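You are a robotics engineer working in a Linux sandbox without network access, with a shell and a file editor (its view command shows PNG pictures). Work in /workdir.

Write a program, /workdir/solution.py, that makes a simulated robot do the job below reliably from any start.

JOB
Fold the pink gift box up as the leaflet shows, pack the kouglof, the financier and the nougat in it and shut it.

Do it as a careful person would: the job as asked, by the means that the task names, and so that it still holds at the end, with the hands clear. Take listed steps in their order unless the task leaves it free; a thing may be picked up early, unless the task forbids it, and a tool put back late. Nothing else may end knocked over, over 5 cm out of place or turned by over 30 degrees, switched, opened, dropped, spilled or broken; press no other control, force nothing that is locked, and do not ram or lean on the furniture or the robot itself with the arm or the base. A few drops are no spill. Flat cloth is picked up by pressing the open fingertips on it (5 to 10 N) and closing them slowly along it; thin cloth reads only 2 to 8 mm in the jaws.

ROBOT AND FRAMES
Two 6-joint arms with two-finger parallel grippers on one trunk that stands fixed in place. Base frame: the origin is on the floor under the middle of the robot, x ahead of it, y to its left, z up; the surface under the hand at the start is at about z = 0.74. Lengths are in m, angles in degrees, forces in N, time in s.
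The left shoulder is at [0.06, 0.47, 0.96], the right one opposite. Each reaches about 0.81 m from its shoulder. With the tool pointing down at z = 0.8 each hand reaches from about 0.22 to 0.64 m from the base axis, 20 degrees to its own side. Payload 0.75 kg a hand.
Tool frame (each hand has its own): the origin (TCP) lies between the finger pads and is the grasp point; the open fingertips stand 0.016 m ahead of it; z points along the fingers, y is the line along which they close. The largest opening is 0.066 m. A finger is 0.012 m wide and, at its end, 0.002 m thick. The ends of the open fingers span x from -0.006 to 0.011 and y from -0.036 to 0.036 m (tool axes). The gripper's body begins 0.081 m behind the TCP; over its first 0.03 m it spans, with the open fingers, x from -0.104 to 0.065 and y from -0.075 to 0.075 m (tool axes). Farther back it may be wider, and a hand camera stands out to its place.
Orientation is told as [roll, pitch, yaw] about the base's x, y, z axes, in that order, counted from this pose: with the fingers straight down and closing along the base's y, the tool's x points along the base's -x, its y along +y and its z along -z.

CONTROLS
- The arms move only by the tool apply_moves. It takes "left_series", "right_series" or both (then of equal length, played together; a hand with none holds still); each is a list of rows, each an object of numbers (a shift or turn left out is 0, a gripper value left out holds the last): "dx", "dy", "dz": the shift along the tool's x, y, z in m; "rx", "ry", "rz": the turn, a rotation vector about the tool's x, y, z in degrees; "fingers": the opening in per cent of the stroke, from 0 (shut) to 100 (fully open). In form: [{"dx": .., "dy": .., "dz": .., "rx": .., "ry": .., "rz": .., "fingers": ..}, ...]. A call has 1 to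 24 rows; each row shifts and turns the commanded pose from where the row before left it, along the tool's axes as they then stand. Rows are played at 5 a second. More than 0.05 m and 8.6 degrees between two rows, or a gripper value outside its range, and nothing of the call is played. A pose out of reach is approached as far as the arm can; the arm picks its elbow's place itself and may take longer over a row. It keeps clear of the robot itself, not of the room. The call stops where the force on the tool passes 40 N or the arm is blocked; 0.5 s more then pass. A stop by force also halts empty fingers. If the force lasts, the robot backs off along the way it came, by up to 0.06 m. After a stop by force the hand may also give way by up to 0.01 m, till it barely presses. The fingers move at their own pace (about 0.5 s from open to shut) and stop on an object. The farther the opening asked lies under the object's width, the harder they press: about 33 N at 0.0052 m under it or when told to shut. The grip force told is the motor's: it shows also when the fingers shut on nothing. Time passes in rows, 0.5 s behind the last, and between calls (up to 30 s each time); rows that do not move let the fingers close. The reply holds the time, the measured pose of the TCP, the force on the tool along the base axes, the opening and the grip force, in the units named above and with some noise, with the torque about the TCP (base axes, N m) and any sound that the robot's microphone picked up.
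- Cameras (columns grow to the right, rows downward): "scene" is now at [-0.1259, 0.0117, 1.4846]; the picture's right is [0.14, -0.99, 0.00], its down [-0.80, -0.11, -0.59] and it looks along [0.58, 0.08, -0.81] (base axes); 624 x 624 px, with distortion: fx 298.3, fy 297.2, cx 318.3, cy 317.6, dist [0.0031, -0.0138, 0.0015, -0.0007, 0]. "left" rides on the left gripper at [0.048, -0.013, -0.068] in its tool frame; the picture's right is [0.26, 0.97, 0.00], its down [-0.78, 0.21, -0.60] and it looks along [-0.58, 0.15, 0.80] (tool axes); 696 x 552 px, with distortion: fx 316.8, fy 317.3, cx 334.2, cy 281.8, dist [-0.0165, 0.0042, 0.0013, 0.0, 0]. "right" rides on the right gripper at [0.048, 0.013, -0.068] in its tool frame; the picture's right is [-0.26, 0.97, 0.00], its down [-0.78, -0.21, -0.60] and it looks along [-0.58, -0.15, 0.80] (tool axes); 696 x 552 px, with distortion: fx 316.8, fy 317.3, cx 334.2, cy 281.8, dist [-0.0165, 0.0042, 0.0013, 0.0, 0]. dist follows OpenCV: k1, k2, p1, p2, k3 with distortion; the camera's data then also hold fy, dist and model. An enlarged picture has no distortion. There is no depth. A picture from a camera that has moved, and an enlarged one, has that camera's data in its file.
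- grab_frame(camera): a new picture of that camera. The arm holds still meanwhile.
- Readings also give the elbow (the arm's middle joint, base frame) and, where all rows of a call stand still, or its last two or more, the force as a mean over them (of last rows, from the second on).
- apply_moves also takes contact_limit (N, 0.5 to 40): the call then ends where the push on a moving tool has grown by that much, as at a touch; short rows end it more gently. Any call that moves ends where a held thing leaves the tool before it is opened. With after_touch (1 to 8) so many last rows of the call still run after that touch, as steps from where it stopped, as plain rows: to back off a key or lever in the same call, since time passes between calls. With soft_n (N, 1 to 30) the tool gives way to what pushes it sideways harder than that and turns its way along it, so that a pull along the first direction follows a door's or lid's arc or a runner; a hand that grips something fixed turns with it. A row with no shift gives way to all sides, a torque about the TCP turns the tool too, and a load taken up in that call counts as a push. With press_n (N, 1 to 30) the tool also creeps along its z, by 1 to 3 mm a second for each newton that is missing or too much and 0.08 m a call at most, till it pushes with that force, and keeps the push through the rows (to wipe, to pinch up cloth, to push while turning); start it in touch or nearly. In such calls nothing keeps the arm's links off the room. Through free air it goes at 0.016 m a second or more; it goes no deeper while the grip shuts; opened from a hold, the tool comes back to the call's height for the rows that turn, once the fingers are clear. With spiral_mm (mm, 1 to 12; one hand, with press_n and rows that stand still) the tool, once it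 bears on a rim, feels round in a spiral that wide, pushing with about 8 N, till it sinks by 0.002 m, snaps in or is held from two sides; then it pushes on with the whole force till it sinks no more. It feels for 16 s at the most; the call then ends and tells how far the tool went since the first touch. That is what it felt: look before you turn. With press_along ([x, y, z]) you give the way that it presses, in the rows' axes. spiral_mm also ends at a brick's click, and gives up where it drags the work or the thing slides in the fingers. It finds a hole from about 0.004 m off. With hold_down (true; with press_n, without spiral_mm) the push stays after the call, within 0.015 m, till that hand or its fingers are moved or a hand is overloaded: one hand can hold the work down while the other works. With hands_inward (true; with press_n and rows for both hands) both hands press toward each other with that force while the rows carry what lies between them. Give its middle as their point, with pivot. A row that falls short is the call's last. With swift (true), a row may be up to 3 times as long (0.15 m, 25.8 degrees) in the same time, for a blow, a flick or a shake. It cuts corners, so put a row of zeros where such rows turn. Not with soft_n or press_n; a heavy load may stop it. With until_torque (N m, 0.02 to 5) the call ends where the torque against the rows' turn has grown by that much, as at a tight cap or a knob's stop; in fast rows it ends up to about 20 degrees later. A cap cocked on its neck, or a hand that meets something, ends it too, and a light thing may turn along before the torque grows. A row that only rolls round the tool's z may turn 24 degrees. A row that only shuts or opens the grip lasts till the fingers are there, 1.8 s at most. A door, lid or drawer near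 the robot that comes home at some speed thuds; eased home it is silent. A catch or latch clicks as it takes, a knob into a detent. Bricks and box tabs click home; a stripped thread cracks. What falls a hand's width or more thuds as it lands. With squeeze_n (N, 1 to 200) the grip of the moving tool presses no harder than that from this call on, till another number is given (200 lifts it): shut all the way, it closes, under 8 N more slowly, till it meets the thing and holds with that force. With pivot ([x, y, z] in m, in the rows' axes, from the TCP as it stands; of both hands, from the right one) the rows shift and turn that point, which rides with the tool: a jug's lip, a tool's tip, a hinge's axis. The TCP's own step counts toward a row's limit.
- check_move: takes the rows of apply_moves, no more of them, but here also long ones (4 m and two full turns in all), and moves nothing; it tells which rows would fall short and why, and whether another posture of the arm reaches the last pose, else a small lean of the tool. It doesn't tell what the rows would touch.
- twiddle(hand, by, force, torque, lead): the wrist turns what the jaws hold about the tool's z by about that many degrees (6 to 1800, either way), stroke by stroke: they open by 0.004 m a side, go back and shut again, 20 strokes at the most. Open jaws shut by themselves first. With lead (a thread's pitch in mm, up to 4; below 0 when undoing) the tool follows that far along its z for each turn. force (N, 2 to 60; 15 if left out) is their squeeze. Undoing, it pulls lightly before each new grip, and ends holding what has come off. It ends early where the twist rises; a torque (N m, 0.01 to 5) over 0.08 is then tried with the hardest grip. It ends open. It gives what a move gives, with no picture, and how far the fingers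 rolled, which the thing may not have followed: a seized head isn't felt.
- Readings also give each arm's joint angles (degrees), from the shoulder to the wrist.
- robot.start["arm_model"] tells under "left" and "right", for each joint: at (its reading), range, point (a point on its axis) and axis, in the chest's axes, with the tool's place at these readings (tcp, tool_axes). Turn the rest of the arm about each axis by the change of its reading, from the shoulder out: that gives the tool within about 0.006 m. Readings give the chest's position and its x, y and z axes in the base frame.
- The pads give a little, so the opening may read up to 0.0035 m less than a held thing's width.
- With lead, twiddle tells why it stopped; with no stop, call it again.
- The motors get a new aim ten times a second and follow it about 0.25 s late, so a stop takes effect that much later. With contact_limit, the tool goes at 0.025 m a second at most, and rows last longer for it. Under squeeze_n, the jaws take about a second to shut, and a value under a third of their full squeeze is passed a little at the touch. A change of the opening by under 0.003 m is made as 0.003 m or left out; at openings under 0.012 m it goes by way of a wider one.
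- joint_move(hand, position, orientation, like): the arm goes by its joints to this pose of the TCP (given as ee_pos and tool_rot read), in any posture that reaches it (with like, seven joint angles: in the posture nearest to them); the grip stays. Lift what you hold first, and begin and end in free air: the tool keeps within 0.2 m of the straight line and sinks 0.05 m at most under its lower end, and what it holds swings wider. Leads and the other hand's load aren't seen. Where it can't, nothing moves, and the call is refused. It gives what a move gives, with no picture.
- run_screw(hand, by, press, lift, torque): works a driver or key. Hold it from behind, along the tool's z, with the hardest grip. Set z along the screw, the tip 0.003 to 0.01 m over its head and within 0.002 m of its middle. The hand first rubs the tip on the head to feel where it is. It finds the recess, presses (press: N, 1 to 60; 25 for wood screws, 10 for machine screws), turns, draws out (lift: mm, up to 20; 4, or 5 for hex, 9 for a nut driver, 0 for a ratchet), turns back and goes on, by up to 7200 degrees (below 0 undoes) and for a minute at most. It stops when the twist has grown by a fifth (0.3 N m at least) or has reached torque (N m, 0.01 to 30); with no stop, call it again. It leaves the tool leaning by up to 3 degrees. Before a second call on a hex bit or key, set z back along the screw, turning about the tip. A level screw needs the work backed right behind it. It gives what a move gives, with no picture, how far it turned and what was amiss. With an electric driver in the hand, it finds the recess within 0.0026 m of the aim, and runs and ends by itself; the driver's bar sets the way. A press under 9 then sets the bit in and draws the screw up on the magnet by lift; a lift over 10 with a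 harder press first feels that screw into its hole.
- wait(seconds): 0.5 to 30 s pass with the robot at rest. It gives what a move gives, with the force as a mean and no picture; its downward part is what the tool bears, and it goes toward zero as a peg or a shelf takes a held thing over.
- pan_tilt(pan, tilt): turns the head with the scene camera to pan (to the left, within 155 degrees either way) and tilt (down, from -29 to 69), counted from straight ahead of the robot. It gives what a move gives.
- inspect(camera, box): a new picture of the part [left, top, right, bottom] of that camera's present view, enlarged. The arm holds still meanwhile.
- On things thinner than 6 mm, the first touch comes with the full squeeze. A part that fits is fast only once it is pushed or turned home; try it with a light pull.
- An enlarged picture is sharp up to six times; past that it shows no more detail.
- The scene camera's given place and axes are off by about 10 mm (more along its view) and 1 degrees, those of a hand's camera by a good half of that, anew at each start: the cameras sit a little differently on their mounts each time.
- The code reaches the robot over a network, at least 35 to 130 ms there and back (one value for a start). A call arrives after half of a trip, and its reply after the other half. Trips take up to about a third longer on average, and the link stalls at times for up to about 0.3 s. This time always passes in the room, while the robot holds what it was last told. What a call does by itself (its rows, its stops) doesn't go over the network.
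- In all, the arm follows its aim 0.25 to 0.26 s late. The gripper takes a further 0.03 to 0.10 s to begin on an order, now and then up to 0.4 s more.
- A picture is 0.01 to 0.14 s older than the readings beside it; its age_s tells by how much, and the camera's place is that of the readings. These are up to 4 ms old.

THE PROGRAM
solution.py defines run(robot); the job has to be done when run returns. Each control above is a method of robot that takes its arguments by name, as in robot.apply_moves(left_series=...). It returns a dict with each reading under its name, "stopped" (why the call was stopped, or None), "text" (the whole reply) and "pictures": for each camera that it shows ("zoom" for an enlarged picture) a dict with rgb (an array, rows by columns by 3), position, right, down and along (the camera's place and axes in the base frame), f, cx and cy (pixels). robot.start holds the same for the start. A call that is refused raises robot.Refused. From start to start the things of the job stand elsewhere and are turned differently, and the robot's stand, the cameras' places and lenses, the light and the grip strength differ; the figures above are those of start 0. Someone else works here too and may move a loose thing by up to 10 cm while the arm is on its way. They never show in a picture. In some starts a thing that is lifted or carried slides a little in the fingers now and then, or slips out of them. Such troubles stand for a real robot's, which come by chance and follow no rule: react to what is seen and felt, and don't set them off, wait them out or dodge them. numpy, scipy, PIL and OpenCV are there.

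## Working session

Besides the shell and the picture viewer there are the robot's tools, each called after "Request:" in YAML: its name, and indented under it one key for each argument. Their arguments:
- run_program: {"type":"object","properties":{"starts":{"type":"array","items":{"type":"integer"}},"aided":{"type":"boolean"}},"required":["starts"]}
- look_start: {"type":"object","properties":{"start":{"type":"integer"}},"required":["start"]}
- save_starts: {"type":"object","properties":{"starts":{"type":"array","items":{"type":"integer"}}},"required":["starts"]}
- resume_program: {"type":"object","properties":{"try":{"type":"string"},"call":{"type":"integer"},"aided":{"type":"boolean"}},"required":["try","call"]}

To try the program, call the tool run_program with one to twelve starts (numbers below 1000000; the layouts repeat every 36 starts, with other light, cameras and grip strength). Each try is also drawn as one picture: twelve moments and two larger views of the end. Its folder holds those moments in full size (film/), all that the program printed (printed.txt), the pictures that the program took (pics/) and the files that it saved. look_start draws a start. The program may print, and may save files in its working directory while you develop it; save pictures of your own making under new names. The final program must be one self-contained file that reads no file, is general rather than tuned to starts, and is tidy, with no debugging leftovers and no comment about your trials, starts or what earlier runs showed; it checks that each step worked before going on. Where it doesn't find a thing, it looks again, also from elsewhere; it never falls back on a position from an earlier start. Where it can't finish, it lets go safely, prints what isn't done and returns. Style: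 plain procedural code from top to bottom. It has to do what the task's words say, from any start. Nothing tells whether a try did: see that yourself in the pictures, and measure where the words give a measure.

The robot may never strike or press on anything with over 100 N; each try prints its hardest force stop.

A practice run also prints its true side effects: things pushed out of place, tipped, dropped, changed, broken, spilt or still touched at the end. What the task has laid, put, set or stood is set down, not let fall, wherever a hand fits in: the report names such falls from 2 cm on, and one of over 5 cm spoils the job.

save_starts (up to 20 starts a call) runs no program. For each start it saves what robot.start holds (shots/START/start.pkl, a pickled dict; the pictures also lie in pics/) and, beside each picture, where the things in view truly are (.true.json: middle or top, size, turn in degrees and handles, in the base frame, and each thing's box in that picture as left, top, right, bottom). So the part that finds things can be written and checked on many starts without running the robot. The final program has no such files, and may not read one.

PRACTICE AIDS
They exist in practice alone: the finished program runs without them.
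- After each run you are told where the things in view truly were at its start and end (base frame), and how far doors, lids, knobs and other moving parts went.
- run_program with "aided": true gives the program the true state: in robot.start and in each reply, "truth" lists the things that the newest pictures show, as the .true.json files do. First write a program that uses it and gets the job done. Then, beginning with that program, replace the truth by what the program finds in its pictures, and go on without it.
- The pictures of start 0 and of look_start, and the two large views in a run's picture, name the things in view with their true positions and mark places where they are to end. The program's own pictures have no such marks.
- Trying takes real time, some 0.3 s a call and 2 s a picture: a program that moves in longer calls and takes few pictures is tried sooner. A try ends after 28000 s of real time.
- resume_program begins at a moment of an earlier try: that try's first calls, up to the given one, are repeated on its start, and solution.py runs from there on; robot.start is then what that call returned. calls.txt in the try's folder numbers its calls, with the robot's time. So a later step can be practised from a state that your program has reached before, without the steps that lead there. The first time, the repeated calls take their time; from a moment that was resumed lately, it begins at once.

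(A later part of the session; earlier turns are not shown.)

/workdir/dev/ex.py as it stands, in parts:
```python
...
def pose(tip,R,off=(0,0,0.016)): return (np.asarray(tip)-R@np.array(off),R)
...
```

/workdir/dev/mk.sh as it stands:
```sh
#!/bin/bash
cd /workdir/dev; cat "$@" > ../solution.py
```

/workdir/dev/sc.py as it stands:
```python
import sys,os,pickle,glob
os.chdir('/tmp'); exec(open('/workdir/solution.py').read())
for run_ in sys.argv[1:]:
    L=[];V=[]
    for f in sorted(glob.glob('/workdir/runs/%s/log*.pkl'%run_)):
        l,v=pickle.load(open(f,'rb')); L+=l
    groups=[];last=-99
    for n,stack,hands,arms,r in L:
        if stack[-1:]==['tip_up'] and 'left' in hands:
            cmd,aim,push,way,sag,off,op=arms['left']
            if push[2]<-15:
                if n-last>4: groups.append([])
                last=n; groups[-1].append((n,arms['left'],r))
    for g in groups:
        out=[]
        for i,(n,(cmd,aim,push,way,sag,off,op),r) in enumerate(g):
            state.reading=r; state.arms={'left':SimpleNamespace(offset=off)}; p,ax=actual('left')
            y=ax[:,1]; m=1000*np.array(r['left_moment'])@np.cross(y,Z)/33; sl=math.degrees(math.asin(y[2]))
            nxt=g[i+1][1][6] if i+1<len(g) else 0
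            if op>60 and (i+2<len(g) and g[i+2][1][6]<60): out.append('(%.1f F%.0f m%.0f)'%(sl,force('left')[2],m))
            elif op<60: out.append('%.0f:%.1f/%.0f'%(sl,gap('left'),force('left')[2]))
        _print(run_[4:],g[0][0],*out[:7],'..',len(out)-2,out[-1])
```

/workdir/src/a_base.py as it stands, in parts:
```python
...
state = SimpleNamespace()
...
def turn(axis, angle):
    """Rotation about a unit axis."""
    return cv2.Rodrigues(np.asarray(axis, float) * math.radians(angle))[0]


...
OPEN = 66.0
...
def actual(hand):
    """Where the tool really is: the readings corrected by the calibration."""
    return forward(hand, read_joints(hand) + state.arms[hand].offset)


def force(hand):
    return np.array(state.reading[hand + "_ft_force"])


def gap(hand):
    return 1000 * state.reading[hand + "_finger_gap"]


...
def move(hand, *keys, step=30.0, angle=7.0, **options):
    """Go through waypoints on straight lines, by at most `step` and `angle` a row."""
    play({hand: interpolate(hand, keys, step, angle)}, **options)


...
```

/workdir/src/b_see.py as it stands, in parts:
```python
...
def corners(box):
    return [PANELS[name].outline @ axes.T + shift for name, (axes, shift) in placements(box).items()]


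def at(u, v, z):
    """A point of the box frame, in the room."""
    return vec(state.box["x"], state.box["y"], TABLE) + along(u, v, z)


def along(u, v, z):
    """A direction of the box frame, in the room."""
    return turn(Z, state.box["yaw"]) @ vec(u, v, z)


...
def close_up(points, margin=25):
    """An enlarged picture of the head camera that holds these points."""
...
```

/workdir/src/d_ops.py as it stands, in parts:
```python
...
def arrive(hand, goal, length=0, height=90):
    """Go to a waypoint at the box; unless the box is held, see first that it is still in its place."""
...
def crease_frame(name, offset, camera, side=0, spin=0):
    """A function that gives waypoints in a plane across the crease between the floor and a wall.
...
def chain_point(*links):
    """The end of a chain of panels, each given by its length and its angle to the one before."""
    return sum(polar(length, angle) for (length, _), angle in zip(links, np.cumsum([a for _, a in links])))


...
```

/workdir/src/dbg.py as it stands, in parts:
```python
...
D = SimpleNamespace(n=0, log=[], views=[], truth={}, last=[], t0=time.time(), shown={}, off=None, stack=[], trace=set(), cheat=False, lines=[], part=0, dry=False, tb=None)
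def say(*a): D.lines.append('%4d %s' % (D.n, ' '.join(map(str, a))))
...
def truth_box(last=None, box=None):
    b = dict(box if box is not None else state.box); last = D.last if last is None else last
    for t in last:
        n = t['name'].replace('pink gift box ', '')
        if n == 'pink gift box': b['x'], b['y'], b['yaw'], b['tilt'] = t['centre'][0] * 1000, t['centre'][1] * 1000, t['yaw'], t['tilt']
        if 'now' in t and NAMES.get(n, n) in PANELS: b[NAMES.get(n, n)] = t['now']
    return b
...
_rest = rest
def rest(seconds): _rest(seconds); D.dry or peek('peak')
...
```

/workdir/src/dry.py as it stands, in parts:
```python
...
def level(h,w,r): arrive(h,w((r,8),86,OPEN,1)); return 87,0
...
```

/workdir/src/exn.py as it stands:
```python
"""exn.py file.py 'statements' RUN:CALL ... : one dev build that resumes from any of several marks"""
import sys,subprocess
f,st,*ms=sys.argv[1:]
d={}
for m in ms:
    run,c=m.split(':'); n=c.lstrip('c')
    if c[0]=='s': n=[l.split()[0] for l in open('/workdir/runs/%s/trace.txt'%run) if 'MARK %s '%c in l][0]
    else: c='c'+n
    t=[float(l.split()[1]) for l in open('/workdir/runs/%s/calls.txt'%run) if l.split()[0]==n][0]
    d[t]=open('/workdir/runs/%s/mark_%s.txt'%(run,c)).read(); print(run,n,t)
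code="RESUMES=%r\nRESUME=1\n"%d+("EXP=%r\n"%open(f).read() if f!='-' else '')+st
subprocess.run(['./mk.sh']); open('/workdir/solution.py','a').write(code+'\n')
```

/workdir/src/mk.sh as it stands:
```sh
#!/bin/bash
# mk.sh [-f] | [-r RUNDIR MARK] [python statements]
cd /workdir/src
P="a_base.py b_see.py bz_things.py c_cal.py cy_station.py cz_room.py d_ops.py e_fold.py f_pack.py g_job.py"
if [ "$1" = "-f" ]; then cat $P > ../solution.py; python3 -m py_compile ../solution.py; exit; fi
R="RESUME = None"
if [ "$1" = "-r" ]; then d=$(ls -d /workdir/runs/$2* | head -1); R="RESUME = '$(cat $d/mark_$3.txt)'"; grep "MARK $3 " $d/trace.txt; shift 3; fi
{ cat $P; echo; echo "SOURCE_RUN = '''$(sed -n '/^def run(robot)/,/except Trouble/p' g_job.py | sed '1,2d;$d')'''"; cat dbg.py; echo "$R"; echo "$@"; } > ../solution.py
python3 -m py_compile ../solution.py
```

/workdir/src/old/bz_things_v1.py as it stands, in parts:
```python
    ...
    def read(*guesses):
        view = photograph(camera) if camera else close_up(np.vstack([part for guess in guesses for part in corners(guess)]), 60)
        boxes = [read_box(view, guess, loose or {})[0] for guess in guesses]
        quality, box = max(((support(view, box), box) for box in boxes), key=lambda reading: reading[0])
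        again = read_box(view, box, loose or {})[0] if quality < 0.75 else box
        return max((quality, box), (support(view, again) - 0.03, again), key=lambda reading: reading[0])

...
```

Request:
resume_program:
  try: "089_start7"
  call: 133
  aided: true

```text
start 7: the program ran to its end; ended at 227 s after 20 calls; force stops 0; side effects: wj parcel is still touched; picture: runs/090_start7/film.png
truly, at the start (base frame, m): pink gift box middle [0.244, 0.147, 0.741], turned -112.0 degrees; kouglof middle [0.436, -0.186, 0.755], turned 107.0 degrees; pink gift box inside top [0.248, 0.145, 0.743], turned -112.0 degrees; financier middle [0.36, -0.209, 0.753], turned 107.0 degrees; nougat middle [0.283, -0.232, 0.754], turned 107.0 degrees; gold cake dish middle [0.36, -0.209, 0.744], turned 107.0 degrees; twine spool middle [0.435, -0.44, 0.757], turned 180.0 degrees; pink gift box back wall middle [0.319, 0.116, 0.741], turned to -0.0 degrees (shut 90.0, open 0.0); twine spool middle [0.315, -0.44, 0.757], turned 180.0 degrees; pink gift box lid middle [0.392, 0.087, 0.741], turned to -0.0 degrees (shut 90.0, open 0.0); pink gift box left back ear middle [0.365, 0.235, 0.741], turned to 0.0 degrees (shut 90.0, open 0.0); pink gift box left lid wing middle [0.437, 0.196, 0.741], turned to 0.0 degrees (shut 90.0, open 0.0); pink gift box right back ear middle [0.27, -0.001, 0.741], turned to 0.0 degrees (shut 90.0, open 0.0); pink gift box tuck flap middle [0.462, 0.059, 0.741], turned to -0.0 degrees (shut 90.0, open 0.0); pink gift box right lid wing middle [0.348, -0.023, 0.741], turned to 0.0 degrees (shut 90.0, open 0.0); pink gift box left outer wall middle [0.296, 0.274, 0.741], turned to -0.0 degrees (shut 90.0, open 0.0)
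truly, at the end (base frame, m): pink gift box middle [0.284, 0.196, 0.741], turned -67.0 degrees; kouglof middle [0.436, -0.186, 0.755], turned 107.0 degrees; pink gift box inside top [0.288, 0.197, 0.743], turned -67.0 degrees; financier middle [0.36, -0.209, 0.753], turned 107.0 degrees; nougat middle [0.283, -0.232, 0.754], turned 107.0 degrees; pink gift box right outer wall middle [0.337, 0.069, 0.742], turned to 0.0 degrees (shut 90.0, open 0.0); pink gift box right front ear middle [0.26, 0.048, 0.742], turned to 0.0 degrees (shut 90.0, open 0.0); pink gift box tuck flap middle [0.501, 0.286, 0.742], turned to 0.2 degrees (shut 90.0, open 0.0); pink gift box right wall top middle [0.349, 0.039, 0.742], turned to 0.4 degrees (shut 90.0, open 0.0); pink gift box lid middle [0.431, 0.257, 0.742], turned to -0.0 degrees (shut 90.0, open 0.0); pink gift box right back ear middle [0.406, 0.108, 0.742], turned to 0.1 degrees (shut 90.0, open 0.0); pink gift box right inner wall middle [0.361, 0.01, 0.742], turned to -0.0 degrees (shut 90.0, open 0.0); pink gift box front wall middle [0.21, 0.165, 0.742], turned to 0.1 degrees (shut 90.0, open 0.0); pink gift box left lid wing middle [0.386, 0.366, 0.742], turned to 0.1 degrees (shut 90.0, open 0.0); pink gift box back wall middle [0.359, 0.227, 0.742], turned to 0.0 degrees (shut 90.0, open 0.0); pink gift box right lid wing middle [0.477, 0.148, 0.742], turned to 0.1 degrees (shut 90.0, open 0.0)
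truly, parts that move: pink gift box back wall turns from 90 (shut) to 0 (open) degrees: -0 at the start, -0 to -0 on the way, 0 at the end; pink gift box lid turns from 90 (shut) to 0 (open) degrees: -0 at the start, -0 to -0 on the way, -0 at the end; pink gift box left back ear turns from 90 (shut) to 0 (open) degrees: 0 at the start, 0 to 0.1 on the way, 0.1 at the end; pink gift box left lid wing turns from 90 (shut) to 0 (open) degrees: 0 at the start, 0 to 0.1 on the way, 0.1 at the end; pink gift box right back ear turns from 90 (shut) to 0 (open) degrees: 0 at the start, -0.1 to 0.1 on the way, 0.1 at the end; pink gift box tuck flap turns from 90 (shut) to 0 (open) degrees: -0 at the start, -0 to 9.8 on the way, 0.2 at the end; pink gift box right lid wing turns from 90 (shut) to 0 (open) degrees: 0 at the start, 0 to 0.1 on the way, 0.1 at the end; pink gift box left outer wall turns from 90 (shut) to 0 (open) degrees: -0 at the start, -0 to -0 on the way, 0 at the end
tip_up left flap
    look (284 196 -67)  | q 0.95 
52.7/15 50.3/11 50.2/14 48.4/16
```

Request:
resume_program:
  try: "089_start19"
  call: 88
  aided: true

```text
start 19: the program ran to its end; ended at 167 s after 16 calls; force stops 0; side effects: wj parcel is still touched; picture: runs/091_start19/film.png
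truly, at the start (base frame, m): pink gift box middle [0.295, 0.251, 0.741], turned -100.0 degrees; kouglof middle [0.461, -0.163, 0.755], turned 53.0 degrees; pink gift box inside top [0.299, 0.25, 0.743], turned -100.0 degrees; financier middle [0.398, -0.114, 0.753], turned 53.0 degrees; nougat middle [0.334, -0.066, 0.754], turned 53.0 degrees; gold cake dish middle [0.398, -0.114, 0.744], turned 53.0 degrees; pink gift box right inner wall middle [0.258, 0.053, 0.741], turned to 0.0 degrees (shut 90.0, open 0.0); twine spool middle [0.315, -0.29, 0.757], turned 180.0 degrees; pink gift box right wall top middle [0.264, 0.084, 0.741], turned to -0.0 degrees (shut 90.0, open 0.0); twine spool middle [0.435, -0.29, 0.757], turned 180.0 degrees; pink gift box right back ear middle [0.35, 0.111, 0.741], turned to 0.0 degrees (shut 90.0, open 0.0); pink gift box left back ear middle [0.396, 0.362, 0.741], turned to 0.0 degrees (shut 90.0, open 0.0); pink gift box left lid wing middle [0.473, 0.338, 0.741], turned to 0.0 degrees (shut 90.0, open 0.0); pink gift box right lid wing middle [0.431, 0.106, 0.741], turned to 0.0 degrees (shut 90.0, open 0.0); pink gift box right outer wall middle [0.27, 0.115, 0.741], turned to -0.0 degrees (shut 90.0, open 0.0); pink gift box left outer wall middle [0.32, 0.386, 0.741], turned to -0.0 degrees (shut 90.0, open 0.0)
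truly, at the end (base frame, m): pink gift box middle [0.287, 0.237, 0.741], turned -64.0 degrees; pink gift box inside top [0.29, 0.239, 0.743], turned -64.0 degrees; financier middle [0.398, -0.114, 0.753], turned 53.0 degrees; nougat middle [0.334, -0.066, 0.754], turned 53.0 degrees; pink gift box right outer wall middle [0.348, 0.114, 0.742], turned to 0.0 degrees (shut 90.0, open 0.0); pink gift box right front ear middle [0.273, 0.088, 0.742], turned to 0.0 degrees (shut 90.0, open 0.0); pink gift box tuck flap middle [0.497, 0.342, 0.742], turned to 0.0 degrees (shut 90.0, open 0.0); pink gift box right wall top middle [0.363, 0.085, 0.742], turned to 0.4 degrees (shut 90.0, open 0.0); pink gift box lid middle [0.43, 0.308, 0.741], turned to -0.0 degrees (shut 90.0, open 0.0); pink gift box right back ear middle [0.415, 0.158, 0.742], turned to 0.0 degrees (shut 90.0, open 0.0); pink gift box right inner wall middle [0.377, 0.057, 0.742], turned to -0.0 degrees (shut 90.0, open 0.0); pink gift box front wall middle [0.215, 0.201, 0.742], turned to 0.1 degrees (shut 90.0, open 0.0); pink gift box back wall middle [0.359, 0.273, 0.742], turned to -0.0 degrees (shut 90.0, open 0.0); pink gift box left lid wing middle [0.377, 0.414, 0.742], turned to 0.0 degrees (shut 90.0, open 0.0); pink gift box right lid wing middle [0.483, 0.202, 0.742], turned to 0.0 degrees (shut 90.0, open 0.0); pink gift box left back ear middle [0.301, 0.386, 0.742], turned to 0.1 degrees (shut 90.0, open 0.0)
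truly, parts that move: pink gift box right inner wall turns from 90 (shut) to 0 (open) degrees: 0 at the start, 0 to 0 on the way, -0 at the end; pink gift box right wall top turns from 90 (shut) to 0 (open) degrees: -0 at the start, -0 to 0.4 on the way, 0.4 at the end; pink gift box right back ear turns from 90 (shut) to 0 (open) degrees: 0 at the start, 0 to 0 on the way, 0 at the end; pink gift box left back ear turns from 90 (shut) to 0 (open) degrees: 0 at the start, 0 to 0.1 on the way, 0.1 at the end; pink gift box left lid wing turns from 90 (shut) to 0 (open) degrees: 0 at the start, 0 to 0 on the way, 0 at the end; pink gift box right lid wing turns from 90 (shut) to 0 (open) degrees: 0 at the start, 0 to 0 on the way, 0 at the end; pink gift box right outer wall turns from 90 (shut) to 0 (open) degrees: -0 at the start, -0 to -0 on the way, 0 at the end; pink gift box left outer wall turns from 90 (shut) to 0 (open) degrees: -0 at the start, -0 to 0.1 on the way, 0.1 at the end
tip_up left flap
    look (287 237 -64)  | q 0.94 
52.2/11 49.7/10 49.7/11 49.7/13 45.5/14
```

```bash
cd /workdir/src; cat > /tmp/e1.py <<'EOF'
def tr(tag):
    close_up(np.vstack(corners(state.box)), 40); t = D.tb = truth_box(box=D.tb)
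    p, ax = actual('left'); B = turn(Z, state.box['yaw']); y = ax[:, 1] * np.sign((B.T @ ax[:, 1])[1]); g = gap('left')
    o, i = B.T @ (p + y * g / 2 - at(0, 0, 0)), B.T @ (p - y * g / 2 - at(0, 0, 0))
    e = chain_point((57.8, t['back']), (99.7, t['lid']), (51.8, t['flap']))
    m = 1000 * np.array(state.reading['left_moment']) @ along(1, 0, 0) / 33
    say(tag, 'sl %.1f g %.1f/%.0f flap %.1f lid %.1f' % (math.degrees(math.asin(y[2])), g, state.reading['left_finger_force'], t['flap'], t['lid']), 'in %.1f %.1f out %.1f %.1f over %.1f' % (i[1] - 51.5, i[2], o[1] - 51.5, o[2], e[1] + 3 - o[2]), 'F %.0f %.0f m %.0f' % (*(B.T @ force('left'))[1:], m))
hand, w, hinge, width = 'left', crease_frame("back", -20, 180), 157.5, 51.8
heel = hinge + width + 5 - OPEN
span = hinge + width - heel
elevation, depth = level(hand, w, heel + OPEN); tr('lev')
move(hand, *[w((heel, 1.5 - depth), elevation, span - 12, -1, (0, -21), span)] * 4, step=2, squeeze_n=18); tr('sq')
rest(1); tr('sq')
for elevation in np.arange(91, 116, 3):
    move(hand, w((heel, 2 - depth), elevation, span - 14, -1, (0, -21), span - 2), angle=3); tr(elevation)
    if gap(hand) < span - 12: break
    depth += np.clip((24 - force(hand)[2]) / 8, -1, 1)
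EOF
python3 exn.py /tmp/e1.py "QUIET=1900" 089_start7:133 089_start19:88 089_start16:102 089_start9:150 >/dev/null
```

```text
(no output)
```

Request:
resume_program:
  try: "089_start7"
  call: 133
  aided: true

```text
start 7: the program ran to its end; ended at 221 s after 23 calls; force stops 0; side effects: wj parcel is still touched; wj parcel lid is still touched; picture: runs/092_start7/film.png
truly, at the start (base frame, m): pink gift box middle [0.244, 0.147, 0.741], turned -112.0 degrees; kouglof middle [0.436, -0.186, 0.755], turned 107.0 degrees; pink gift box inside top [0.248, 0.145, 0.743], turned -112.0 degrees; financier middle [0.36, -0.209, 0.753], turned 107.0 degrees; nougat middle [0.283, -0.232, 0.754], turned 107.0 degrees; gold cake dish middle [0.36, -0.209, 0.744], turned 107.0 degrees; twine spool middle [0.435, -0.44, 0.757], turned 180.0 degrees; pink gift box back wall middle [0.319, 0.116, 0.741], turned to -0.0 degrees (shut 90.0, open 0.0); twine spool middle [0.315, -0.44, 0.757], turned 180.0 degrees; pink gift box lid middle [0.392, 0.087, 0.741], turned to -0.0 degrees (shut 90.0, open 0.0); pink gift box left back ear middle [0.365, 0.235, 0.741], turned to 0.0 degrees (shut 90.0, open 0.0); pink gift box left lid wing middle [0.437, 0.196, 0.741], turned to 0.0 degrees (shut 90.0, open 0.0); pink gift box right back ear middle [0.27, -0.001, 0.741], turned to 0.0 degrees (shut 90.0, open 0.0); pink gift box tuck flap middle [0.462, 0.059, 0.741], turned to -0.0 degrees (shut 90.0, open 0.0); pink gift box right lid wing middle [0.348, -0.023, 0.741], turned to 0.0 degrees (shut 90.0, open 0.0); pink gift box left outer wall middle [0.296, 0.274, 0.741], turned to -0.0 degrees (shut 90.0, open 0.0)
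truly, at the end (base frame, m): pink gift box middle [0.284, 0.196, 0.741], turned -67.0 degrees; pink gift box inside top [0.288, 0.197, 0.743], turned -67.0 degrees; financier middle [0.36, -0.209, 0.753], turned 107.0 degrees; nougat middle [0.283, -0.232, 0.754], turned 107.0 degrees; pink gift box tuck flap middle [0.501, 0.286, 0.742], turned to 0.1 degrees (shut 90.0, open 0.0); pink gift box right outer wall middle [0.337, 0.069, 0.742], turned to 0.0 degrees (shut 90.0, open 0.0); pink gift box right front ear middle [0.26, 0.048, 0.742], turned to 0.0 degrees (shut 90.0, open 0.0); pink gift box lid middle [0.431, 0.257, 0.741], turned to -0.0 degrees (shut 90.0, open 0.0); pink gift box right wall top middle [0.349, 0.039, 0.742], turned to 0.4 degrees (shut 90.0, open 0.0); pink gift box right back ear middle [0.406, 0.108, 0.742], turned to 0.1 degrees (shut 90.0, open 0.0); pink gift box right inner wall middle [0.361, 0.01, 0.742], turned to -0.0 degrees (shut 90.0, open 0.0); pink gift box front wall middle [0.21, 0.165, 0.742], turned to 0.1 degrees (shut 90.0, open 0.0); pink gift box left lid wing middle [0.386, 0.366, 0.742], turned to 0.1 degrees (shut 90.0, open 0.0); pink gift box back wall middle [0.359, 0.227, 0.742], turned to 0.0 degrees (shut 90.0, open 0.0); pink gift box right lid wing middle [0.477, 0.148, 0.742], turned to 0.1 degrees (shut 90.0, open 0.0); pink gift box left back ear middle [0.308, 0.344, 0.742], turned to 0.1 degrees (shut 90.0, open 0.0)
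truly, parts that move: pink gift box back wall turns from 90 (shut) to 0 (open) degrees: -0 at the start, -0 to -0 on the way, 0 at the end; pink gift box lid turns from 90 (shut) to 0 (open) degrees: -0 at the start, -0 to -0 on the way, -0 at the end; pink gift box left back ear turns from 90 (shut) to 0 (open) degrees: 0 at the start, 0 to 0.1 on the way, 0.1 at the end; pink gift box left lid wing turns from 90 (shut) to 0 (open) degrees: 0 at the start, 0 to 0.1 on the way, 0.1 at the end; pink gift box right back ear turns from 90 (shut) to 0 (open) degrees: 0 at the start, 0 to 0.1 on the way, 0.1 at the end; pink gift box tuck flap turns from 90 (shut) to 0 (open) degrees: -0 at the start, -0 to 9.9 on the way, 0.1 at the end; pink gift box right lid wing turns from 90 (shut) to 0 (open) degrees: 0 at the start, 0 to 0.1 on the way, 0.1 at the end; pink gift box left outer wall turns from 90 (shut) to 0 (open) degrees: -0 at the start, -0 to -0 on the way, 0 at the end
lev sl -2.0 g 65.8/0 flap 0.1 lid -0.0 in 148.7 3.7 out 214.4 1.3 over 1.8 F 3 24 m -27
sq sl -1.2 g 52.5/12 flap 1.4 lid -0.0 in 155.7 3.7 out 208.2 2.5 over 1.7 F 4 16 m -11
    peak (284 196 -67)  l[-22 233 3 e -2 3 5 F 1 4 14 g52] r[87 -23 2 e 2 -3 -2 F -1 3 24 g0]
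sq sl -1.3 g 52.5/12 flap 1.4 lid -0.0 in 155.7 3.7 out 208.2 2.5 over 1.8 F 4 14 m -8
91 sl 1.6 g 50.0/10 flap 4.3 lid -0.0 in 158.2 3.9 out 208.2 5.3 over 1.6 F 8 13 m -15
94 sl 4.4 g 50.0/11 flap 6.9 lid -0.0 in 158.0 4.1 out 207.8 7.9 over 1.3 F 8 14 m -15
97 sl 7.5 g 49.9/10 flap 9.9 lid -0.0 in 157.9 4.1 out 207.4 10.6 over 1.3 F 7 15 m -18
100 sl 10.1 g 45.6/0 flap 0.1 lid -0.0 in 158.2 3.9 out 203.1 11.9 over -8.9 F 2 18 m -13
```

```bash
cd /workdir/src; cat > /tmp/e1.py <<'EOF'
def tr(tag):
    close_up(np.vstack(corners(state.box)), 40); t = D.tb = truth_box(box=D.tb)
    p, ax = actual('left'); B = turn(Z, state.box['yaw']); y = ax[:, 1] * np.sign((B.T @ ax[:, 1])[1]); g = gap('left')
    o, i = B.T @ (p + y * g / 2 - at(0, 0, 0)), B.T @ (p - y * g / 2 - at(0, 0, 0))
    e = chain_point((57.8, t['back']), (99.7, t['lid']), (51.8, t['flap']))
    m = 1000 * np.array(state.reading['left_moment']) @ along(1, 0, 0) / 33
    say(tag, 'sl %.1f g %.1f/%.0f flap %.1f' % (math.degrees(math.asin(y[2])), g, state.reading['left_finger_force'], t['flap']), 'in %.1f %.1f out %.1f %.1f over %.1f' % (i[1] - 51.5, i[2], o[1] - 51.5, o[2], e[1] + 3 - o[2]), 'F %.0f %.0f m %.0f' % (*(B.T @ force('left'))[1:], m))
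hand, w, hinge, width = 'left', crease_frame("back", -20, 180), 157.5, 51.8
def outer_share():
    axis = np.cross(w((1, 0), 90, 0).pose[0] - w((0, 0), 90, 0).pose[0], Z)
    return 1000 * np.array(state.reading[hand + "_moment"]) @ axis / (OPEN / 2)
edge = hinge + width
arrive(hand, w((edge + 6, 8), 86, OPEN, 1))
idle, depth = outer_share(), -2
reach = edge - 2
move(hand, w((edge + 6, 0.5), 86, OPEN, 1), w((edge + 6, 0), 86, OPEN, 1, (0, -2)), w((reach, 0), 86, OPEN, 1, (-6, -2)), *[w((reach, 0.5), 86, OPEN, 1, (-6, -n)) for n in (3, 6, 9, 12, 14, 16, 18)], step=3); tr('hook')
for elevation in np.arange(86, 91, 0.5):
    move(hand, w((reach, -1.5 - depth), elevation, OPEN, 1, (-4, -20)), step=3)
    if outer_share() - idle < -0.4 * force(hand)[2] < -6:
        break
    depth += np.clip((23 - force(hand)[2]) / 4, 0, 2) - (force(hand)[2] > 32)
tr('lev')
heel, span = edge - OPEN, OPEN
move(hand, *[w((heel, 1.5 - depth), elevation, 50, -1, (-2, -21), span - 2)] * 4, step=2, squeeze_n=12); tr('sq')
for elevation in np.arange(94, 131, 4):
    move(hand, w((heel, 2 - depth), elevation, 48, -1, (0, -21), span - 4), angle=3); tr(elevation)
    if gap(hand) < 48: break
    depth += np.clip((24 - force(hand)[2]) / 8, -1, 1)
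EOF
python3 exn.py /tmp/e1.py "QUIET=1900" 089_start7:133 089_start19:88 089_start16:102 089_start9:150 >/dev/null
```

```text
(no output)
```

Request:
resume_program:
  try: "089_start7"
  call: 133
  aided: true

```text
start 7: the program ran to its end; ended at 222 s after 23 calls; force stops 0; side effects: wj parcel is still touched; wj parcel lid is still touched; picture: runs/093_start7/film.png
truly, at the start (base frame, m): pink gift box middle [0.244, 0.147, 0.741], turned -112.0 degrees; kouglof middle [0.436, -0.186, 0.755], turned 107.0 degrees; pink gift box inside top [0.248, 0.145, 0.743], turned -112.0 degrees; financier middle [0.36, -0.209, 0.753], turned 107.0 degrees; nougat middle [0.283, -0.232, 0.754], turned 107.0 degrees; gold cake dish middle [0.36, -0.209, 0.744], turned 107.0 degrees; twine spool middle [0.435, -0.44, 0.757], turned 180.0 degrees; pink gift box back wall middle [0.319, 0.116, 0.741], turned to -0.0 degrees (shut 90.0, open 0.0); twine spool middle [0.315, -0.44, 0.757], turned 180.0 degrees; pink gift box lid middle [0.392, 0.087, 0.741], turned to -0.0 degrees (shut 90.0, open 0.0); pink gift box left back ear middle [0.365, 0.235, 0.741], turned to 0.0 degrees (shut 90.0, open 0.0); pink gift box left lid wing middle [0.437, 0.196, 0.741], turned to 0.0 degrees (shut 90.0, open 0.0); pink gift box right back ear middle [0.27, -0.001, 0.741], turned to 0.0 degrees (shut 90.0, open 0.0); pink gift box tuck flap middle [0.462, 0.059, 0.741], turned to -0.0 degrees (shut 90.0, open 0.0); pink gift box right lid wing middle [0.348, -0.023, 0.741], turned to 0.0 degrees (shut 90.0, open 0.0); pink gift box left outer wall middle [0.296, 0.274, 0.741], turned to -0.0 degrees (shut 90.0, open 0.0)
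truly, at the end (base frame, m): pink gift box middle [0.284, 0.196, 0.741], turned -67.0 degrees; pink gift box inside top [0.287, 0.197, 0.743], turned -67.0 degrees; financier middle [0.36, -0.209, 0.753], turned 107.0 degrees; nougat middle [0.283, -0.232, 0.754], turned 107.0 degrees; pink gift box tuck flap middle [0.5, 0.286, 0.741], turned to 0.1 degrees (shut 90.0, open 0.0); pink gift box right outer wall middle [0.337, 0.069, 0.741], turned to 0.0 degrees (shut 90.0, open 0.0); pink gift box lid middle [0.431, 0.257, 0.741], turned to -0.0 degrees (shut 90.0, open 0.0); pink gift box right front ear middle [0.26, 0.048, 0.742], turned to 0.0 degrees (shut 90.0, open 0.0); pink gift box right wall top middle [0.349, 0.039, 0.742], turned to 0.4 degrees (shut 90.0, open 0.0); pink gift box right back ear middle [0.406, 0.109, 0.742], turned to 0.1 degrees (shut 90.0, open 0.0); pink gift box right inner wall middle [0.361, 0.01, 0.742], turned to -0.0 degrees (shut 90.0, open 0.0); pink gift box front wall middle [0.21, 0.165, 0.742], turned to 0.1 degrees (shut 90.0, open 0.0); pink gift box left lid wing middle [0.386, 0.366, 0.742], turned to 0.1 degrees (shut 90.0, open 0.0); pink gift box back wall middle [0.358, 0.227, 0.741], turned to -0.0 degrees (shut 90.0, open 0.0); pink gift box right lid wing middle [0.477, 0.148, 0.742], turned to 0.1 degrees (shut 90.0, open 0.0); pink gift box left back ear middle [0.308, 0.344, 0.742], turned to 0.1 degrees (shut 90.0, open 0.0)
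truly, parts that move: pink gift box back wall turns from 90 (shut) to 0 (open) degrees: -0 at the start, -0 to -0 on the way, -0 at the end; pink gift box lid turns from 90 (shut) to 0 (open) degrees: -0 at the start, -0 to -0 on the way, -0 at the end; pink gift box left back ear turns from 90 (shut) to 0 (open) degrees: 0 at the start, 0 to 0.1 on the way, 0.1 at the end; pink gift box left lid wing turns from 90 (shut) to 0 (open) degrees: 0 at the start, 0 to 0.1 on the way, 0.1 at the end; pink gift box right back ear turns from 90 (shut) to 0 (open) degrees: 0 at the start, 0 to 0.1 on the way, 0.1 at the end; pink gift box tuck flap turns from 90 (shut) to 0 (open) degrees: -0 at the start, -0 to 13.2 on the way, 0.1 at the end; pink gift box right lid wing turns from 90 (shut) to 0 (open) degrees: 0 at the start, 0 to 0.1 on the way, 0.1 at the end; pink gift box left outer wall turns from 90 (shut) to 0 (open) degrees: -0 at the start, -0 to -0 on the way, 0 at the end
hook sl -3.7 g 66.0/1 flap -0.0 in 142.3 5.6 out 208.2 1.3 over 1.7 F 7 20 m 21
lev sl -2.1 g 66.0/1 flap 0.3 in 142.1 3.6 out 208.1 1.2 over 2.1 F 6 24 m -24
sq sl -2.3 g 65.8/11 flap 0.1 in 142.3 3.6 out 208.0 0.9 over 2.2 F 0 26 m -17
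94 sl 3.9 g 65.5/10 flap 8.2 in 142.2 4.1 out 207.5 8.6 over 1.8 F 5 15 m -23
98 sl 8.0 g 65.1/9 flap 13.2 in 142.1 4.0 out 206.5 13.1 over 1.7 F 4 19 m -26
102 sl 11.4 g 48.1/0 flap 0.1 in 142.2 4.2 out 189.3 13.8 over -10.7 F -3 24 m -20
106 sl 15.1 g 48.1/0 flap 0.1 in 142.2 3.9 out 188.6 16.4 over -13.3 F -5 25 m -21
110 sl 19.3 g 47.9/0 flap 0.1 in 142.3 4.0 out 187.5 19.8 over -16.8 F -4 24 m -19
```

```bash
cd /workdir/dev; sed -i "s|elif op<60: out.append('%.0f:%.1f/%.0f'%(sl,gap('left'),force('left')\[2\]))|elif op<60: out.append('%.0f/%.0f/%.0f/%.0f'%(gap('left'),r['left_finger_force'],abs(force('left')@unit(y*(1,1,0))),force('left')[2]))|; s|\*out\[:7\],'..',len(out)-2,out\[-1\]|*out[2:10],'..',len(out)-2|" sc.py; python3 sc.py 089_start0 089_start7 089_start16 089_start19 089_start1
```

```text
start0 96 59/17/2/16 59/16/4/16 50/10/9/11 50/10/8/14 50/9/6/16 50/9/5/18 46/0/2/20 .. 7
start0 129 58/16/4/18 58/16/5/15 50/10/8/12 50/10/7/16 50/9/7/17 50/8/6/17 49/8/4/22 49/8/3/22 .. 11
start0 218 59/17/4/18 50/12/7/15 50/10/4/17 50/10/4/20 50/10/5/19 50/9/3/22 50/10/1/22 50/10/2/26 .. 11
start0 244 58/16/4/20 52/12/4/15 52/11/3/31 52/11/3/34 52/11/4/26 52/12/5/28 52/11/5/27 52/11/4/26 .. 11
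start0 273 60/16/4/22 60/17/6/24 60/16/7/24 59/17/8/24 59/15/9/25 56/15/10/25 55/17/9/27 54/17/10/26 .. 10
start7 137 53/11/6/14 51/13/8/12 51/12/7/15 51/12/7/15 46/0/4/18 .. 5
start7 170 53/12/4/13 50/10/7/12 50/10/9/12 50/8/7/13 46/0/6/15 .. 5
start7 202 54/15/3/16 51/9/7/15 51/8/7/13 50/8/6/16 47/0/5/15 .. 5
start7 234 53/12/5/14 53/14/8/12 51/9/8/13 51/9/8/14 47/0/5/15 .. 5
start7 269 52/9/4/16 52/15/6/14 50/9/8/12 50/8/7/12 50/8/8/11 50/8/6/15 46/0/4/16 .. 7
start7 303 52/8/6/16 51/11/6/15 51/11/6/15 51/11/7/16 51/10/5/20 51/9/2/20 50/10/5/18 49/6/4/20 .. 11
start7 391 52/9/7/17 52/15/7/15 52/15/6/16 52/15/7/16 52/15/6/18 52/15/5/18 52/14/5/18 52/14/2/23 .. 11
start7 420 51/6/2/8 50/8/1/10 50/8/3/26 50/8/3/26 50/9/4/24 50/8/4/26 50/8/4/27 50/8/3/26 .. 11
start7 450 56/17/5/23 56/16/5/23 56/16/7/24 56/16/5/21 56/16/7/23 56/18/7/25 54/18/9/28 54/18/8/25 .. 10
start16 106 61/17/3/17 61/16/4/16 60/15/4/17 50/10/8/12 46/0/4/16 .. 5
start16 137 58/16/3/18 51/11/7/13 50/10/9/13 50/11/9/14 50/10/8/15 50/10/5/18 50/9/6/17 50/8/5/19 .. 11
start16 252 54/14/4/14 52/14/7/13 52/14/8/14 52/14/7/15 52/14/6/20 52/14/4/20 52/14/0/22 52/14/1/20 .. 11
start16 279 52/9/4/10 52/14/2/14 52/14/1/15 52/14/1/26 52/13/3/22 52/14/0/30 52/13/3/27 52/13/2/28 .. 11
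start16 306 61/16/7/27 61/16/7/24 60/16/7/24 60/14/8/24 60/17/8/27 56/14/9/27 55/16/10/28 55/16/10/26 .. 10
start19 92 61/17/2/19 60/16/4/18 60/15/3/20 46/0/1/21 .. 4
start19 125 61/16/3/18 60/16/4/17 60/16/3/18 60/16/2/21 48/0/3/16 .. 5
start19 156 62/16/3/18 62/16/3/17 51/9/8/11 51/11/7/15 51/11/6/17 51/10/6/18 49/7/5/18 49/6/5/18 .. 11
start1 85 62/15/3/18 62/16/4/16 62/16/3/18 61/16/4/20 50/10/9/13 50/10/7/14 50/9/5/18 49/9/4/19 .. 11
start1 168 61/16/4/17 57/13/9/16 54/17/7/16 53/16/7/15 53/16/7/19 53/17/5/20 53/16/3/20 53/16/3/22 .. 11
start1 196 54/18/3/14 50/11/3/10 50/10/2/27 50/10/2/26 50/10/3/27 50/10/2/26 50/10/4/25 50/10/3/28 .. 11
start1 223 59/16/6/22 59/15/8/24 59/16/9/25 59/16/8/24 59/16/9/26 58/16/9/26 56/15/10/26 56/16/9/23 .. 10
```

```bash
cd /workdir/src; python3 - <<'EOF'
s=open('/tmp/e1.py').read()
s=s[:s.index("heel, span = edge")]+'''heel, span = edge - OPEN, OPEN
move(hand, *[w((heel, 1.5 - depth), elevation, 48, -1, (-2, -21), span - 2)] * 4, step=2, squeeze_n=18); tr('sq')
for elevation in np.arange(94, 131, 4):
    move(hand, w((heel, 1 - depth), elevation, 46, -1, (-2, -23), span - 4), angle=3); tr(elevation)
    if gap(hand) < 48: break
    depth += np.clip((24 - force(hand)[2]) / 6, -1, 1.5)
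else: rest(4)
'''
open('/tmp/e1.py','w').write(s)
EOF
python3 exn.py /tmp/e1.py "QUIET=1900" 089_start7:133 089_start19:88 089_start16:102 089_start9:150 >/dev/null
```

```text
(no output)
```

Request:
resume_program:
  try: "089_start7"
  call: 133
  aided: true

```text
start 7: the program ran to its end; ended at 225 s after 25 calls; force stops 0; side effects: wj parcel is still touched; wj parcel lid is still touched; picture: runs/094_start7/film.png
truly, at the start (base frame, m): pink gift box middle [0.244, 0.147, 0.741], turned -112.0 degrees; kouglof middle [0.436, -0.186, 0.755], turned 107.0 degrees; pink gift box inside top [0.248, 0.145, 0.743], turned -112.0 degrees; financier middle [0.36, -0.209, 0.753], turned 107.0 degrees; nougat middle [0.283, -0.232, 0.754], turned 107.0 degrees; gold cake dish middle [0.36, -0.209, 0.744], turned 107.0 degrees; twine spool middle [0.435, -0.44, 0.757], turned 180.0 degrees; pink gift box back wall middle [0.319, 0.116, 0.741], turned to -0.0 degrees (shut 90.0, open 0.0); twine spool middle [0.315, -0.44, 0.757], turned 180.0 degrees; pink gift box lid middle [0.392, 0.087, 0.741], turned to -0.0 degrees (shut 90.0, open 0.0); pink gift box left back ear middle [0.365, 0.235, 0.741], turned to 0.0 degrees (shut 90.0, open 0.0); pink gift box left lid wing middle [0.437, 0.196, 0.741], turned to 0.0 degrees (shut 90.0, open 0.0); pink gift box right back ear middle [0.27, -0.001, 0.741], turned to 0.0 degrees (shut 90.0, open 0.0); pink gift box tuck flap middle [0.462, 0.059, 0.741], turned to -0.0 degrees (shut 90.0, open 0.0); pink gift box right lid wing middle [0.348, -0.023, 0.741], turned to 0.0 degrees (shut 90.0, open 0.0); pink gift box left outer wall middle [0.296, 0.274, 0.741], turned to -0.0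 degrees (shut 90.0, open 0.0)
truly, at the end (base frame, m): pink gift box middle [0.281, 0.195, 0.741], turned -66.0 degrees; pink gift box inside top [0.285, 0.197, 0.743], turned -66.0 degrees; financier middle [0.36, -0.209, 0.753], turned 107.0 degrees; nougat middle [0.283, -0.232, 0.754], turned 107.0 degrees; pink gift box tuck flap middle [0.496, 0.289, 0.744], turned to 5.7 degrees (shut 90.0, open 0.0); pink gift box right outer wall middle [0.336, 0.069, 0.742], turned to 0.1 degrees (shut 90.0, open 0.0); pink gift box right front ear middle [0.26, 0.047, 0.742], turned to 0.0 degrees (shut 90.0, open 0.0); pink gift box lid middle [0.427, 0.259, 0.741], turned to -0.0 degrees (shut 90.0, open 0.0); pink gift box right wall top middle [0.349, 0.04, 0.742], turned to 0.4 degrees (shut 90.0, open 0.0); pink gift box right back ear middle [0.405, 0.11, 0.742], turned to 0.1 degrees (shut 90.0, open 0.0); pink gift box right inner wall middle [0.362, 0.011, 0.742], turned to -0.0 degrees (shut 90.0, open 0.0); pink gift box front wall middle [0.208, 0.163, 0.742], turned to 0.1 degrees (shut 90.0, open 0.0); pink gift box left lid wing middle [0.38, 0.367, 0.742], turned to 0.1 degrees (shut 90.0, open 0.0); pink gift box back wall middle [0.355, 0.228, 0.741], turned to -0.0 degrees (shut 90.0, open 0.0); pink gift box right lid wing middle [0.475, 0.151, 0.742], turned to 0.1 degrees (shut 90.0, open 0.0); pink gift box left back ear middle [0.303, 0.344, 0.742], turned to 0.1 degrees (shut 90.0, open 0.0)
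truly, parts that move: pink gift box back wall turns from 90 (shut) to 0 (open) degrees: -0 at the start, -0 to -0 on the way, -0 at the end; pink gift box lid turns from 90 (shut) to 0 (open) degrees: -0 at the start, -0 to -0 on the way, -0 at the end; pink gift box left back ear turns from 90 (shut) to 0 (open) degrees: 0 at the start, 0 to 0.1 on the way, 0.1 at the end; pink gift box left lid wing turns from 90 (shut) to 0 (open) degrees: 0 at the start, 0 to 0.1 on the way, 0.1 at the end; pink gift box right back ear turns from 90 (shut) to 0 (open) degrees: 0 at the start, 0 to 0.1 on the way, 0.1 at the end; pink gift box tuck flap turns from 90 (shut) to 0 (open) degrees: -0 at the start, -0 to 19.7 on the way, 5.7 at the end; pink gift box right lid wing turns from 90 (shut) to 0 (open) degrees: 0 at the start, 0 to 0.1 on the way, 0.1 at the end; pink gift box left outer wall turns from 90 (shut) to 0 (open) degrees: -0 at the start, -0 to -0 on the way, 0 at the end
hook sl -3.8 g 66.0/1 flap -0.0 in 140.9 5.4 out 206.7 1.0 over 2.0 F 8 18 m 19
lev sl -1.7 g 65.8/0 flap 0.8 in 141.3 3.4 out 207.1 1.4 over 2.3 F 5 27 m -31
sq sl -1.7 g 65.5/17 flap 0.8 in 141.3 3.5 out 206.8 1.5 over 2.2 F -0 20 m -19
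94 sl 3.8 g 65.2/16 flap 8.0 in 141.1 4.0 out 206.2 8.3 over 1.9 F 5 22 m -28
98 sl 7.8 g 64.8/17 flap 13.1 in 141.0 3.8 out 205.2 12.7 over 2.1 F 5 23 m -28
102 sl 11.9 g 64.3/16 flap 18.3 in 141.2 3.9 out 204.1 17.2 over 2.1 F 2 25 m -32
106 sl 16.5 g 53.4/10 flap 19.7 in 150.8 4.3 out 202.0 19.5 over 1.0 F 8 16 m -8
110 sl 19.8 g 45.6/0 flap 5.7 in 153.4 4.3 out 196.3 19.7 over -11.6 F 4 20 m -10
```

```bash
cd /workdir/src; python3 - <<'EOF'
s=open('/tmp/e1.py').read()
s=s[:s.index("heel, span = edge")]+'''heel, span = edge - OPEN, OPEN
move(hand, *[w((heel, 1.5 - depth), elevation, 48, -1, (-4, -21), span - 2)] * 4, step=2, squeeze_n=15); tr('sq')
for elevation in np.arange(94, 131, 4):
    move(hand, w((heel, 1 - depth), elevation, 46, -1, (-6, -23), span - 4), angle=3); tr(elevation)
    if gap(hand) < 48: break
    depth += np.clip((25 - force(hand)[2]) / 6, -1, 1.5)
else: rest(4)
'''
s=s.replace("(-6, -2)","(-4, -2)").replace("(-6, -n)","(-4, -n)").replace("'sl %.1f g","'%.0f sl %.1f g").replace("% (math.deg","% (t['y'], math.deg")
open('/tmp/e1.py','w').write(s)
EOF
python3 exn.py /tmp/e1.py "QUIET=1900" 089_start7:133 089_start19:88 089_start16:102 089_start9:150 >/dev/null
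```

```text
(no output)
```

Request:
resume_program:
  try: "089_start7"
  call: 133
  aided: true

```text
start 7: the program ran to its end; ended at 224 s after 23 calls; force stops 0; side effects: wj parcel is still touched; wj parcel lid is still touched; picture: runs/095_start7/film.png
truly, at the start (base frame, m): pink gift box middle [0.244, 0.147, 0.741], turned -112.0 degrees; kouglof middle [0.436, -0.186, 0.755], turned 107.0 degrees; pink gift box inside top [0.248, 0.145, 0.743], turned -112.0 degrees; financier middle [0.36, -0.209, 0.753], turned 107.0 degrees; nougat middle [0.283, -0.232, 0.754], turned 107.0 degrees; gold cake dish middle [0.36, -0.209, 0.744], turned 107.0 degrees; twine spool middle [0.435, -0.44, 0.757], turned 180.0 degrees; pink gift box back wall middle [0.319, 0.116, 0.741], turned to -0.0 degrees (shut 90.0, open 0.0); twine spool middle [0.315, -0.44, 0.757], turned 180.0 degrees; pink gift box lid middle [0.392, 0.087, 0.741], turned to -0.0 degrees (shut 90.0, open 0.0); pink gift box left back ear middle [0.365, 0.235, 0.741], turned to 0.0 degrees (shut 90.0, open 0.0); pink gift box left lid wing middle [0.437, 0.196, 0.741], turned to 0.0 degrees (shut 90.0, open 0.0); pink gift box right back ear middle [0.27, -0.001, 0.741], turned to 0.0 degrees (shut 90.0, open 0.0); pink gift box tuck flap middle [0.462, 0.059, 0.741], turned to -0.0 degrees (shut 90.0, open 0.0); pink gift box right lid wing middle [0.348, -0.023, 0.741], turned to 0.0 degrees (shut 90.0, open 0.0); pink gift box left outer wall middle [0.296, 0.274, 0.741], turned to -0.0 degrees (shut 90.0, open 0.0)
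truly, at the end (base frame, m): pink gift box middle [0.283, 0.196, 0.741], turned -67.0 degrees; pink gift box inside top [0.287, 0.197, 0.743], turned -67.0 degrees; financier middle [0.36, -0.209, 0.753], turned 107.0 degrees; nougat middle [0.283, -0.232, 0.754], turned 107.0 degrees; pink gift box tuck flap middle [0.499, 0.287, 0.743], turned to 3.4 degrees (shut 90.0, open 0.0); pink gift box right outer wall middle [0.337, 0.069, 0.742], turned to 0.0 degrees (shut 90.0, open 0.0); pink gift box lid middle [0.43, 0.258, 0.741], turned to -0.0 degrees (shut 90.0, open 0.0); pink gift box right front ear middle [0.26, 0.048, 0.742], turned to 0.0 degrees (shut 90.0, open 0.0); pink gift box right wall top middle [0.349, 0.039, 0.742], turned to 0.4 degrees (shut 90.0, open 0.0); pink gift box right back ear middle [0.406, 0.109, 0.742], turned to 0.1 degrees (shut 90.0, open 0.0); pink gift box right inner wall middle [0.362, 0.01, 0.742], turned to -0.0 degrees (shut 90.0, open 0.0); pink gift box front wall middle [0.209, 0.164, 0.742], turned to 0.1 degrees (shut 90.0, open 0.0); pink gift box left lid wing middle [0.384, 0.367, 0.741], turned to 0.1 degrees (shut 90.0, open 0.0); pink gift box back wall middle [0.357, 0.227, 0.741], turned to -0.0 degrees (shut 90.0, open 0.0); pink gift box right lid wing middle [0.476, 0.149, 0.742], turned to 0.1 degrees (shut 90.0, open 0.0); pink gift box left back ear middle [0.306, 0.344, 0.742], turned to 0.1 degrees (shut 90.0, open 0.0)
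truly, parts that move: pink gift box back wall turns from 90 (shut) to 0 (open) degrees: -0 at the start, -0 to -0 on the way, -0 at the end; pink gift box lid turns from 90 (shut) to 0 (open) degrees: -0 at the start, -0 to -0 on the way, -0 at the end; pink gift box left back ear turns from 90 (shut) to 0 (open) degrees: 0 at the start, 0 to 0.1 on the way, 0.1 at the end; pink gift box left lid wing turns from 90 (shut) to 0 (open) degrees: 0 at the start, 0 to 0.1 on the way, 0.1 at the end; pink gift box right back ear turns from 90 (shut) to 0 (open) degrees: 0 at the start, 0 to 0.1 on the way, 0.1 at the end; pink gift box tuck flap turns from 90 (shut) to 0 (open) degrees: -0 at the start, -0 to 17.6 on the way, 3.4 at the end; pink gift box right lid wing turns from 90 (shut) to 0 (open) degrees: 0 at the start, 0 to 0.1 on the way, 0.1 at the end; pink gift box left outer wall turns from 90 (shut) to 0 (open) degrees: -0 at the start, -0 to -0 on the way, 0 at the end
hook 196 sl -3.9 g 66.0/1 flap -0.0 in 141.5 5.6 out 207.4 1.1 over 1.9 F 4 17 m 16
lev 196 sl -2.3 g 65.9/0 flap 0.1 in 141.7 3.6 out 207.6 1.0 over 2.1 F 6 18 m -20
sq 196 sl -2.3 g 65.5/14 flap 0.0 in 141.8 3.5 out 207.2 0.9 over 2.1 F 1 21 m -10
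94 196 sl 3.7 g 65.2/13 flap 7.9 in 141.5 4.0 out 206.6 8.2 over 1.9 F 9 16 m -17
98 196 sl 7.7 g 64.9/14 flap 12.9 in 141.9 3.9 out 206.2 12.6 over 2.0 F 8 20 m -25
102 196 sl 11.8 g 64.5/13 flap 17.6 in 141.7 4.0 out 204.8 17.2 over 1.5 F 6 24 m -26
106 196 sl 15.5 g 46.4/0 flap 3.4 in 141.9 4.1 out 186.6 16.5 over -10.4 F 0 24 m -13
```

```bash
cd /workdir/src; python3 - <<'EOF'
s=open('/tmp/e1.py').read()
s=s[:s.index("heel, span = edge")]+'''heel, span = edge - OPEN, OPEN
move(hand, *[w((heel, 1.5 - depth), elevation, 48, -1, (-4, -21), span - 2)] * 4, step=2, squeeze_n=17); tr('sq')
for elevation in np.arange(94, 131, 4):
    move(hand, w((heel, 1 - depth), elevation, 46, -1, (-6, -23), span - 4), angle=0.4 if elevation < 111 else 3); tr(elevation)
    if gap(hand) < 48: break
    if elevation == 98: _rest(6); tr('r')
    depth += np.clip((25 - force(hand)[2]) / 6, -1, 1.5)
else: rest(4)
'''
open('/tmp/e1.py','w').write(s)
EOF
python3 exn.py /tmp/e1.py "QUIET=1900" 089_start7:133 089_start19:88 089_start16:102 089_start9:150 >/dev/null
```

```text
(no output)
```

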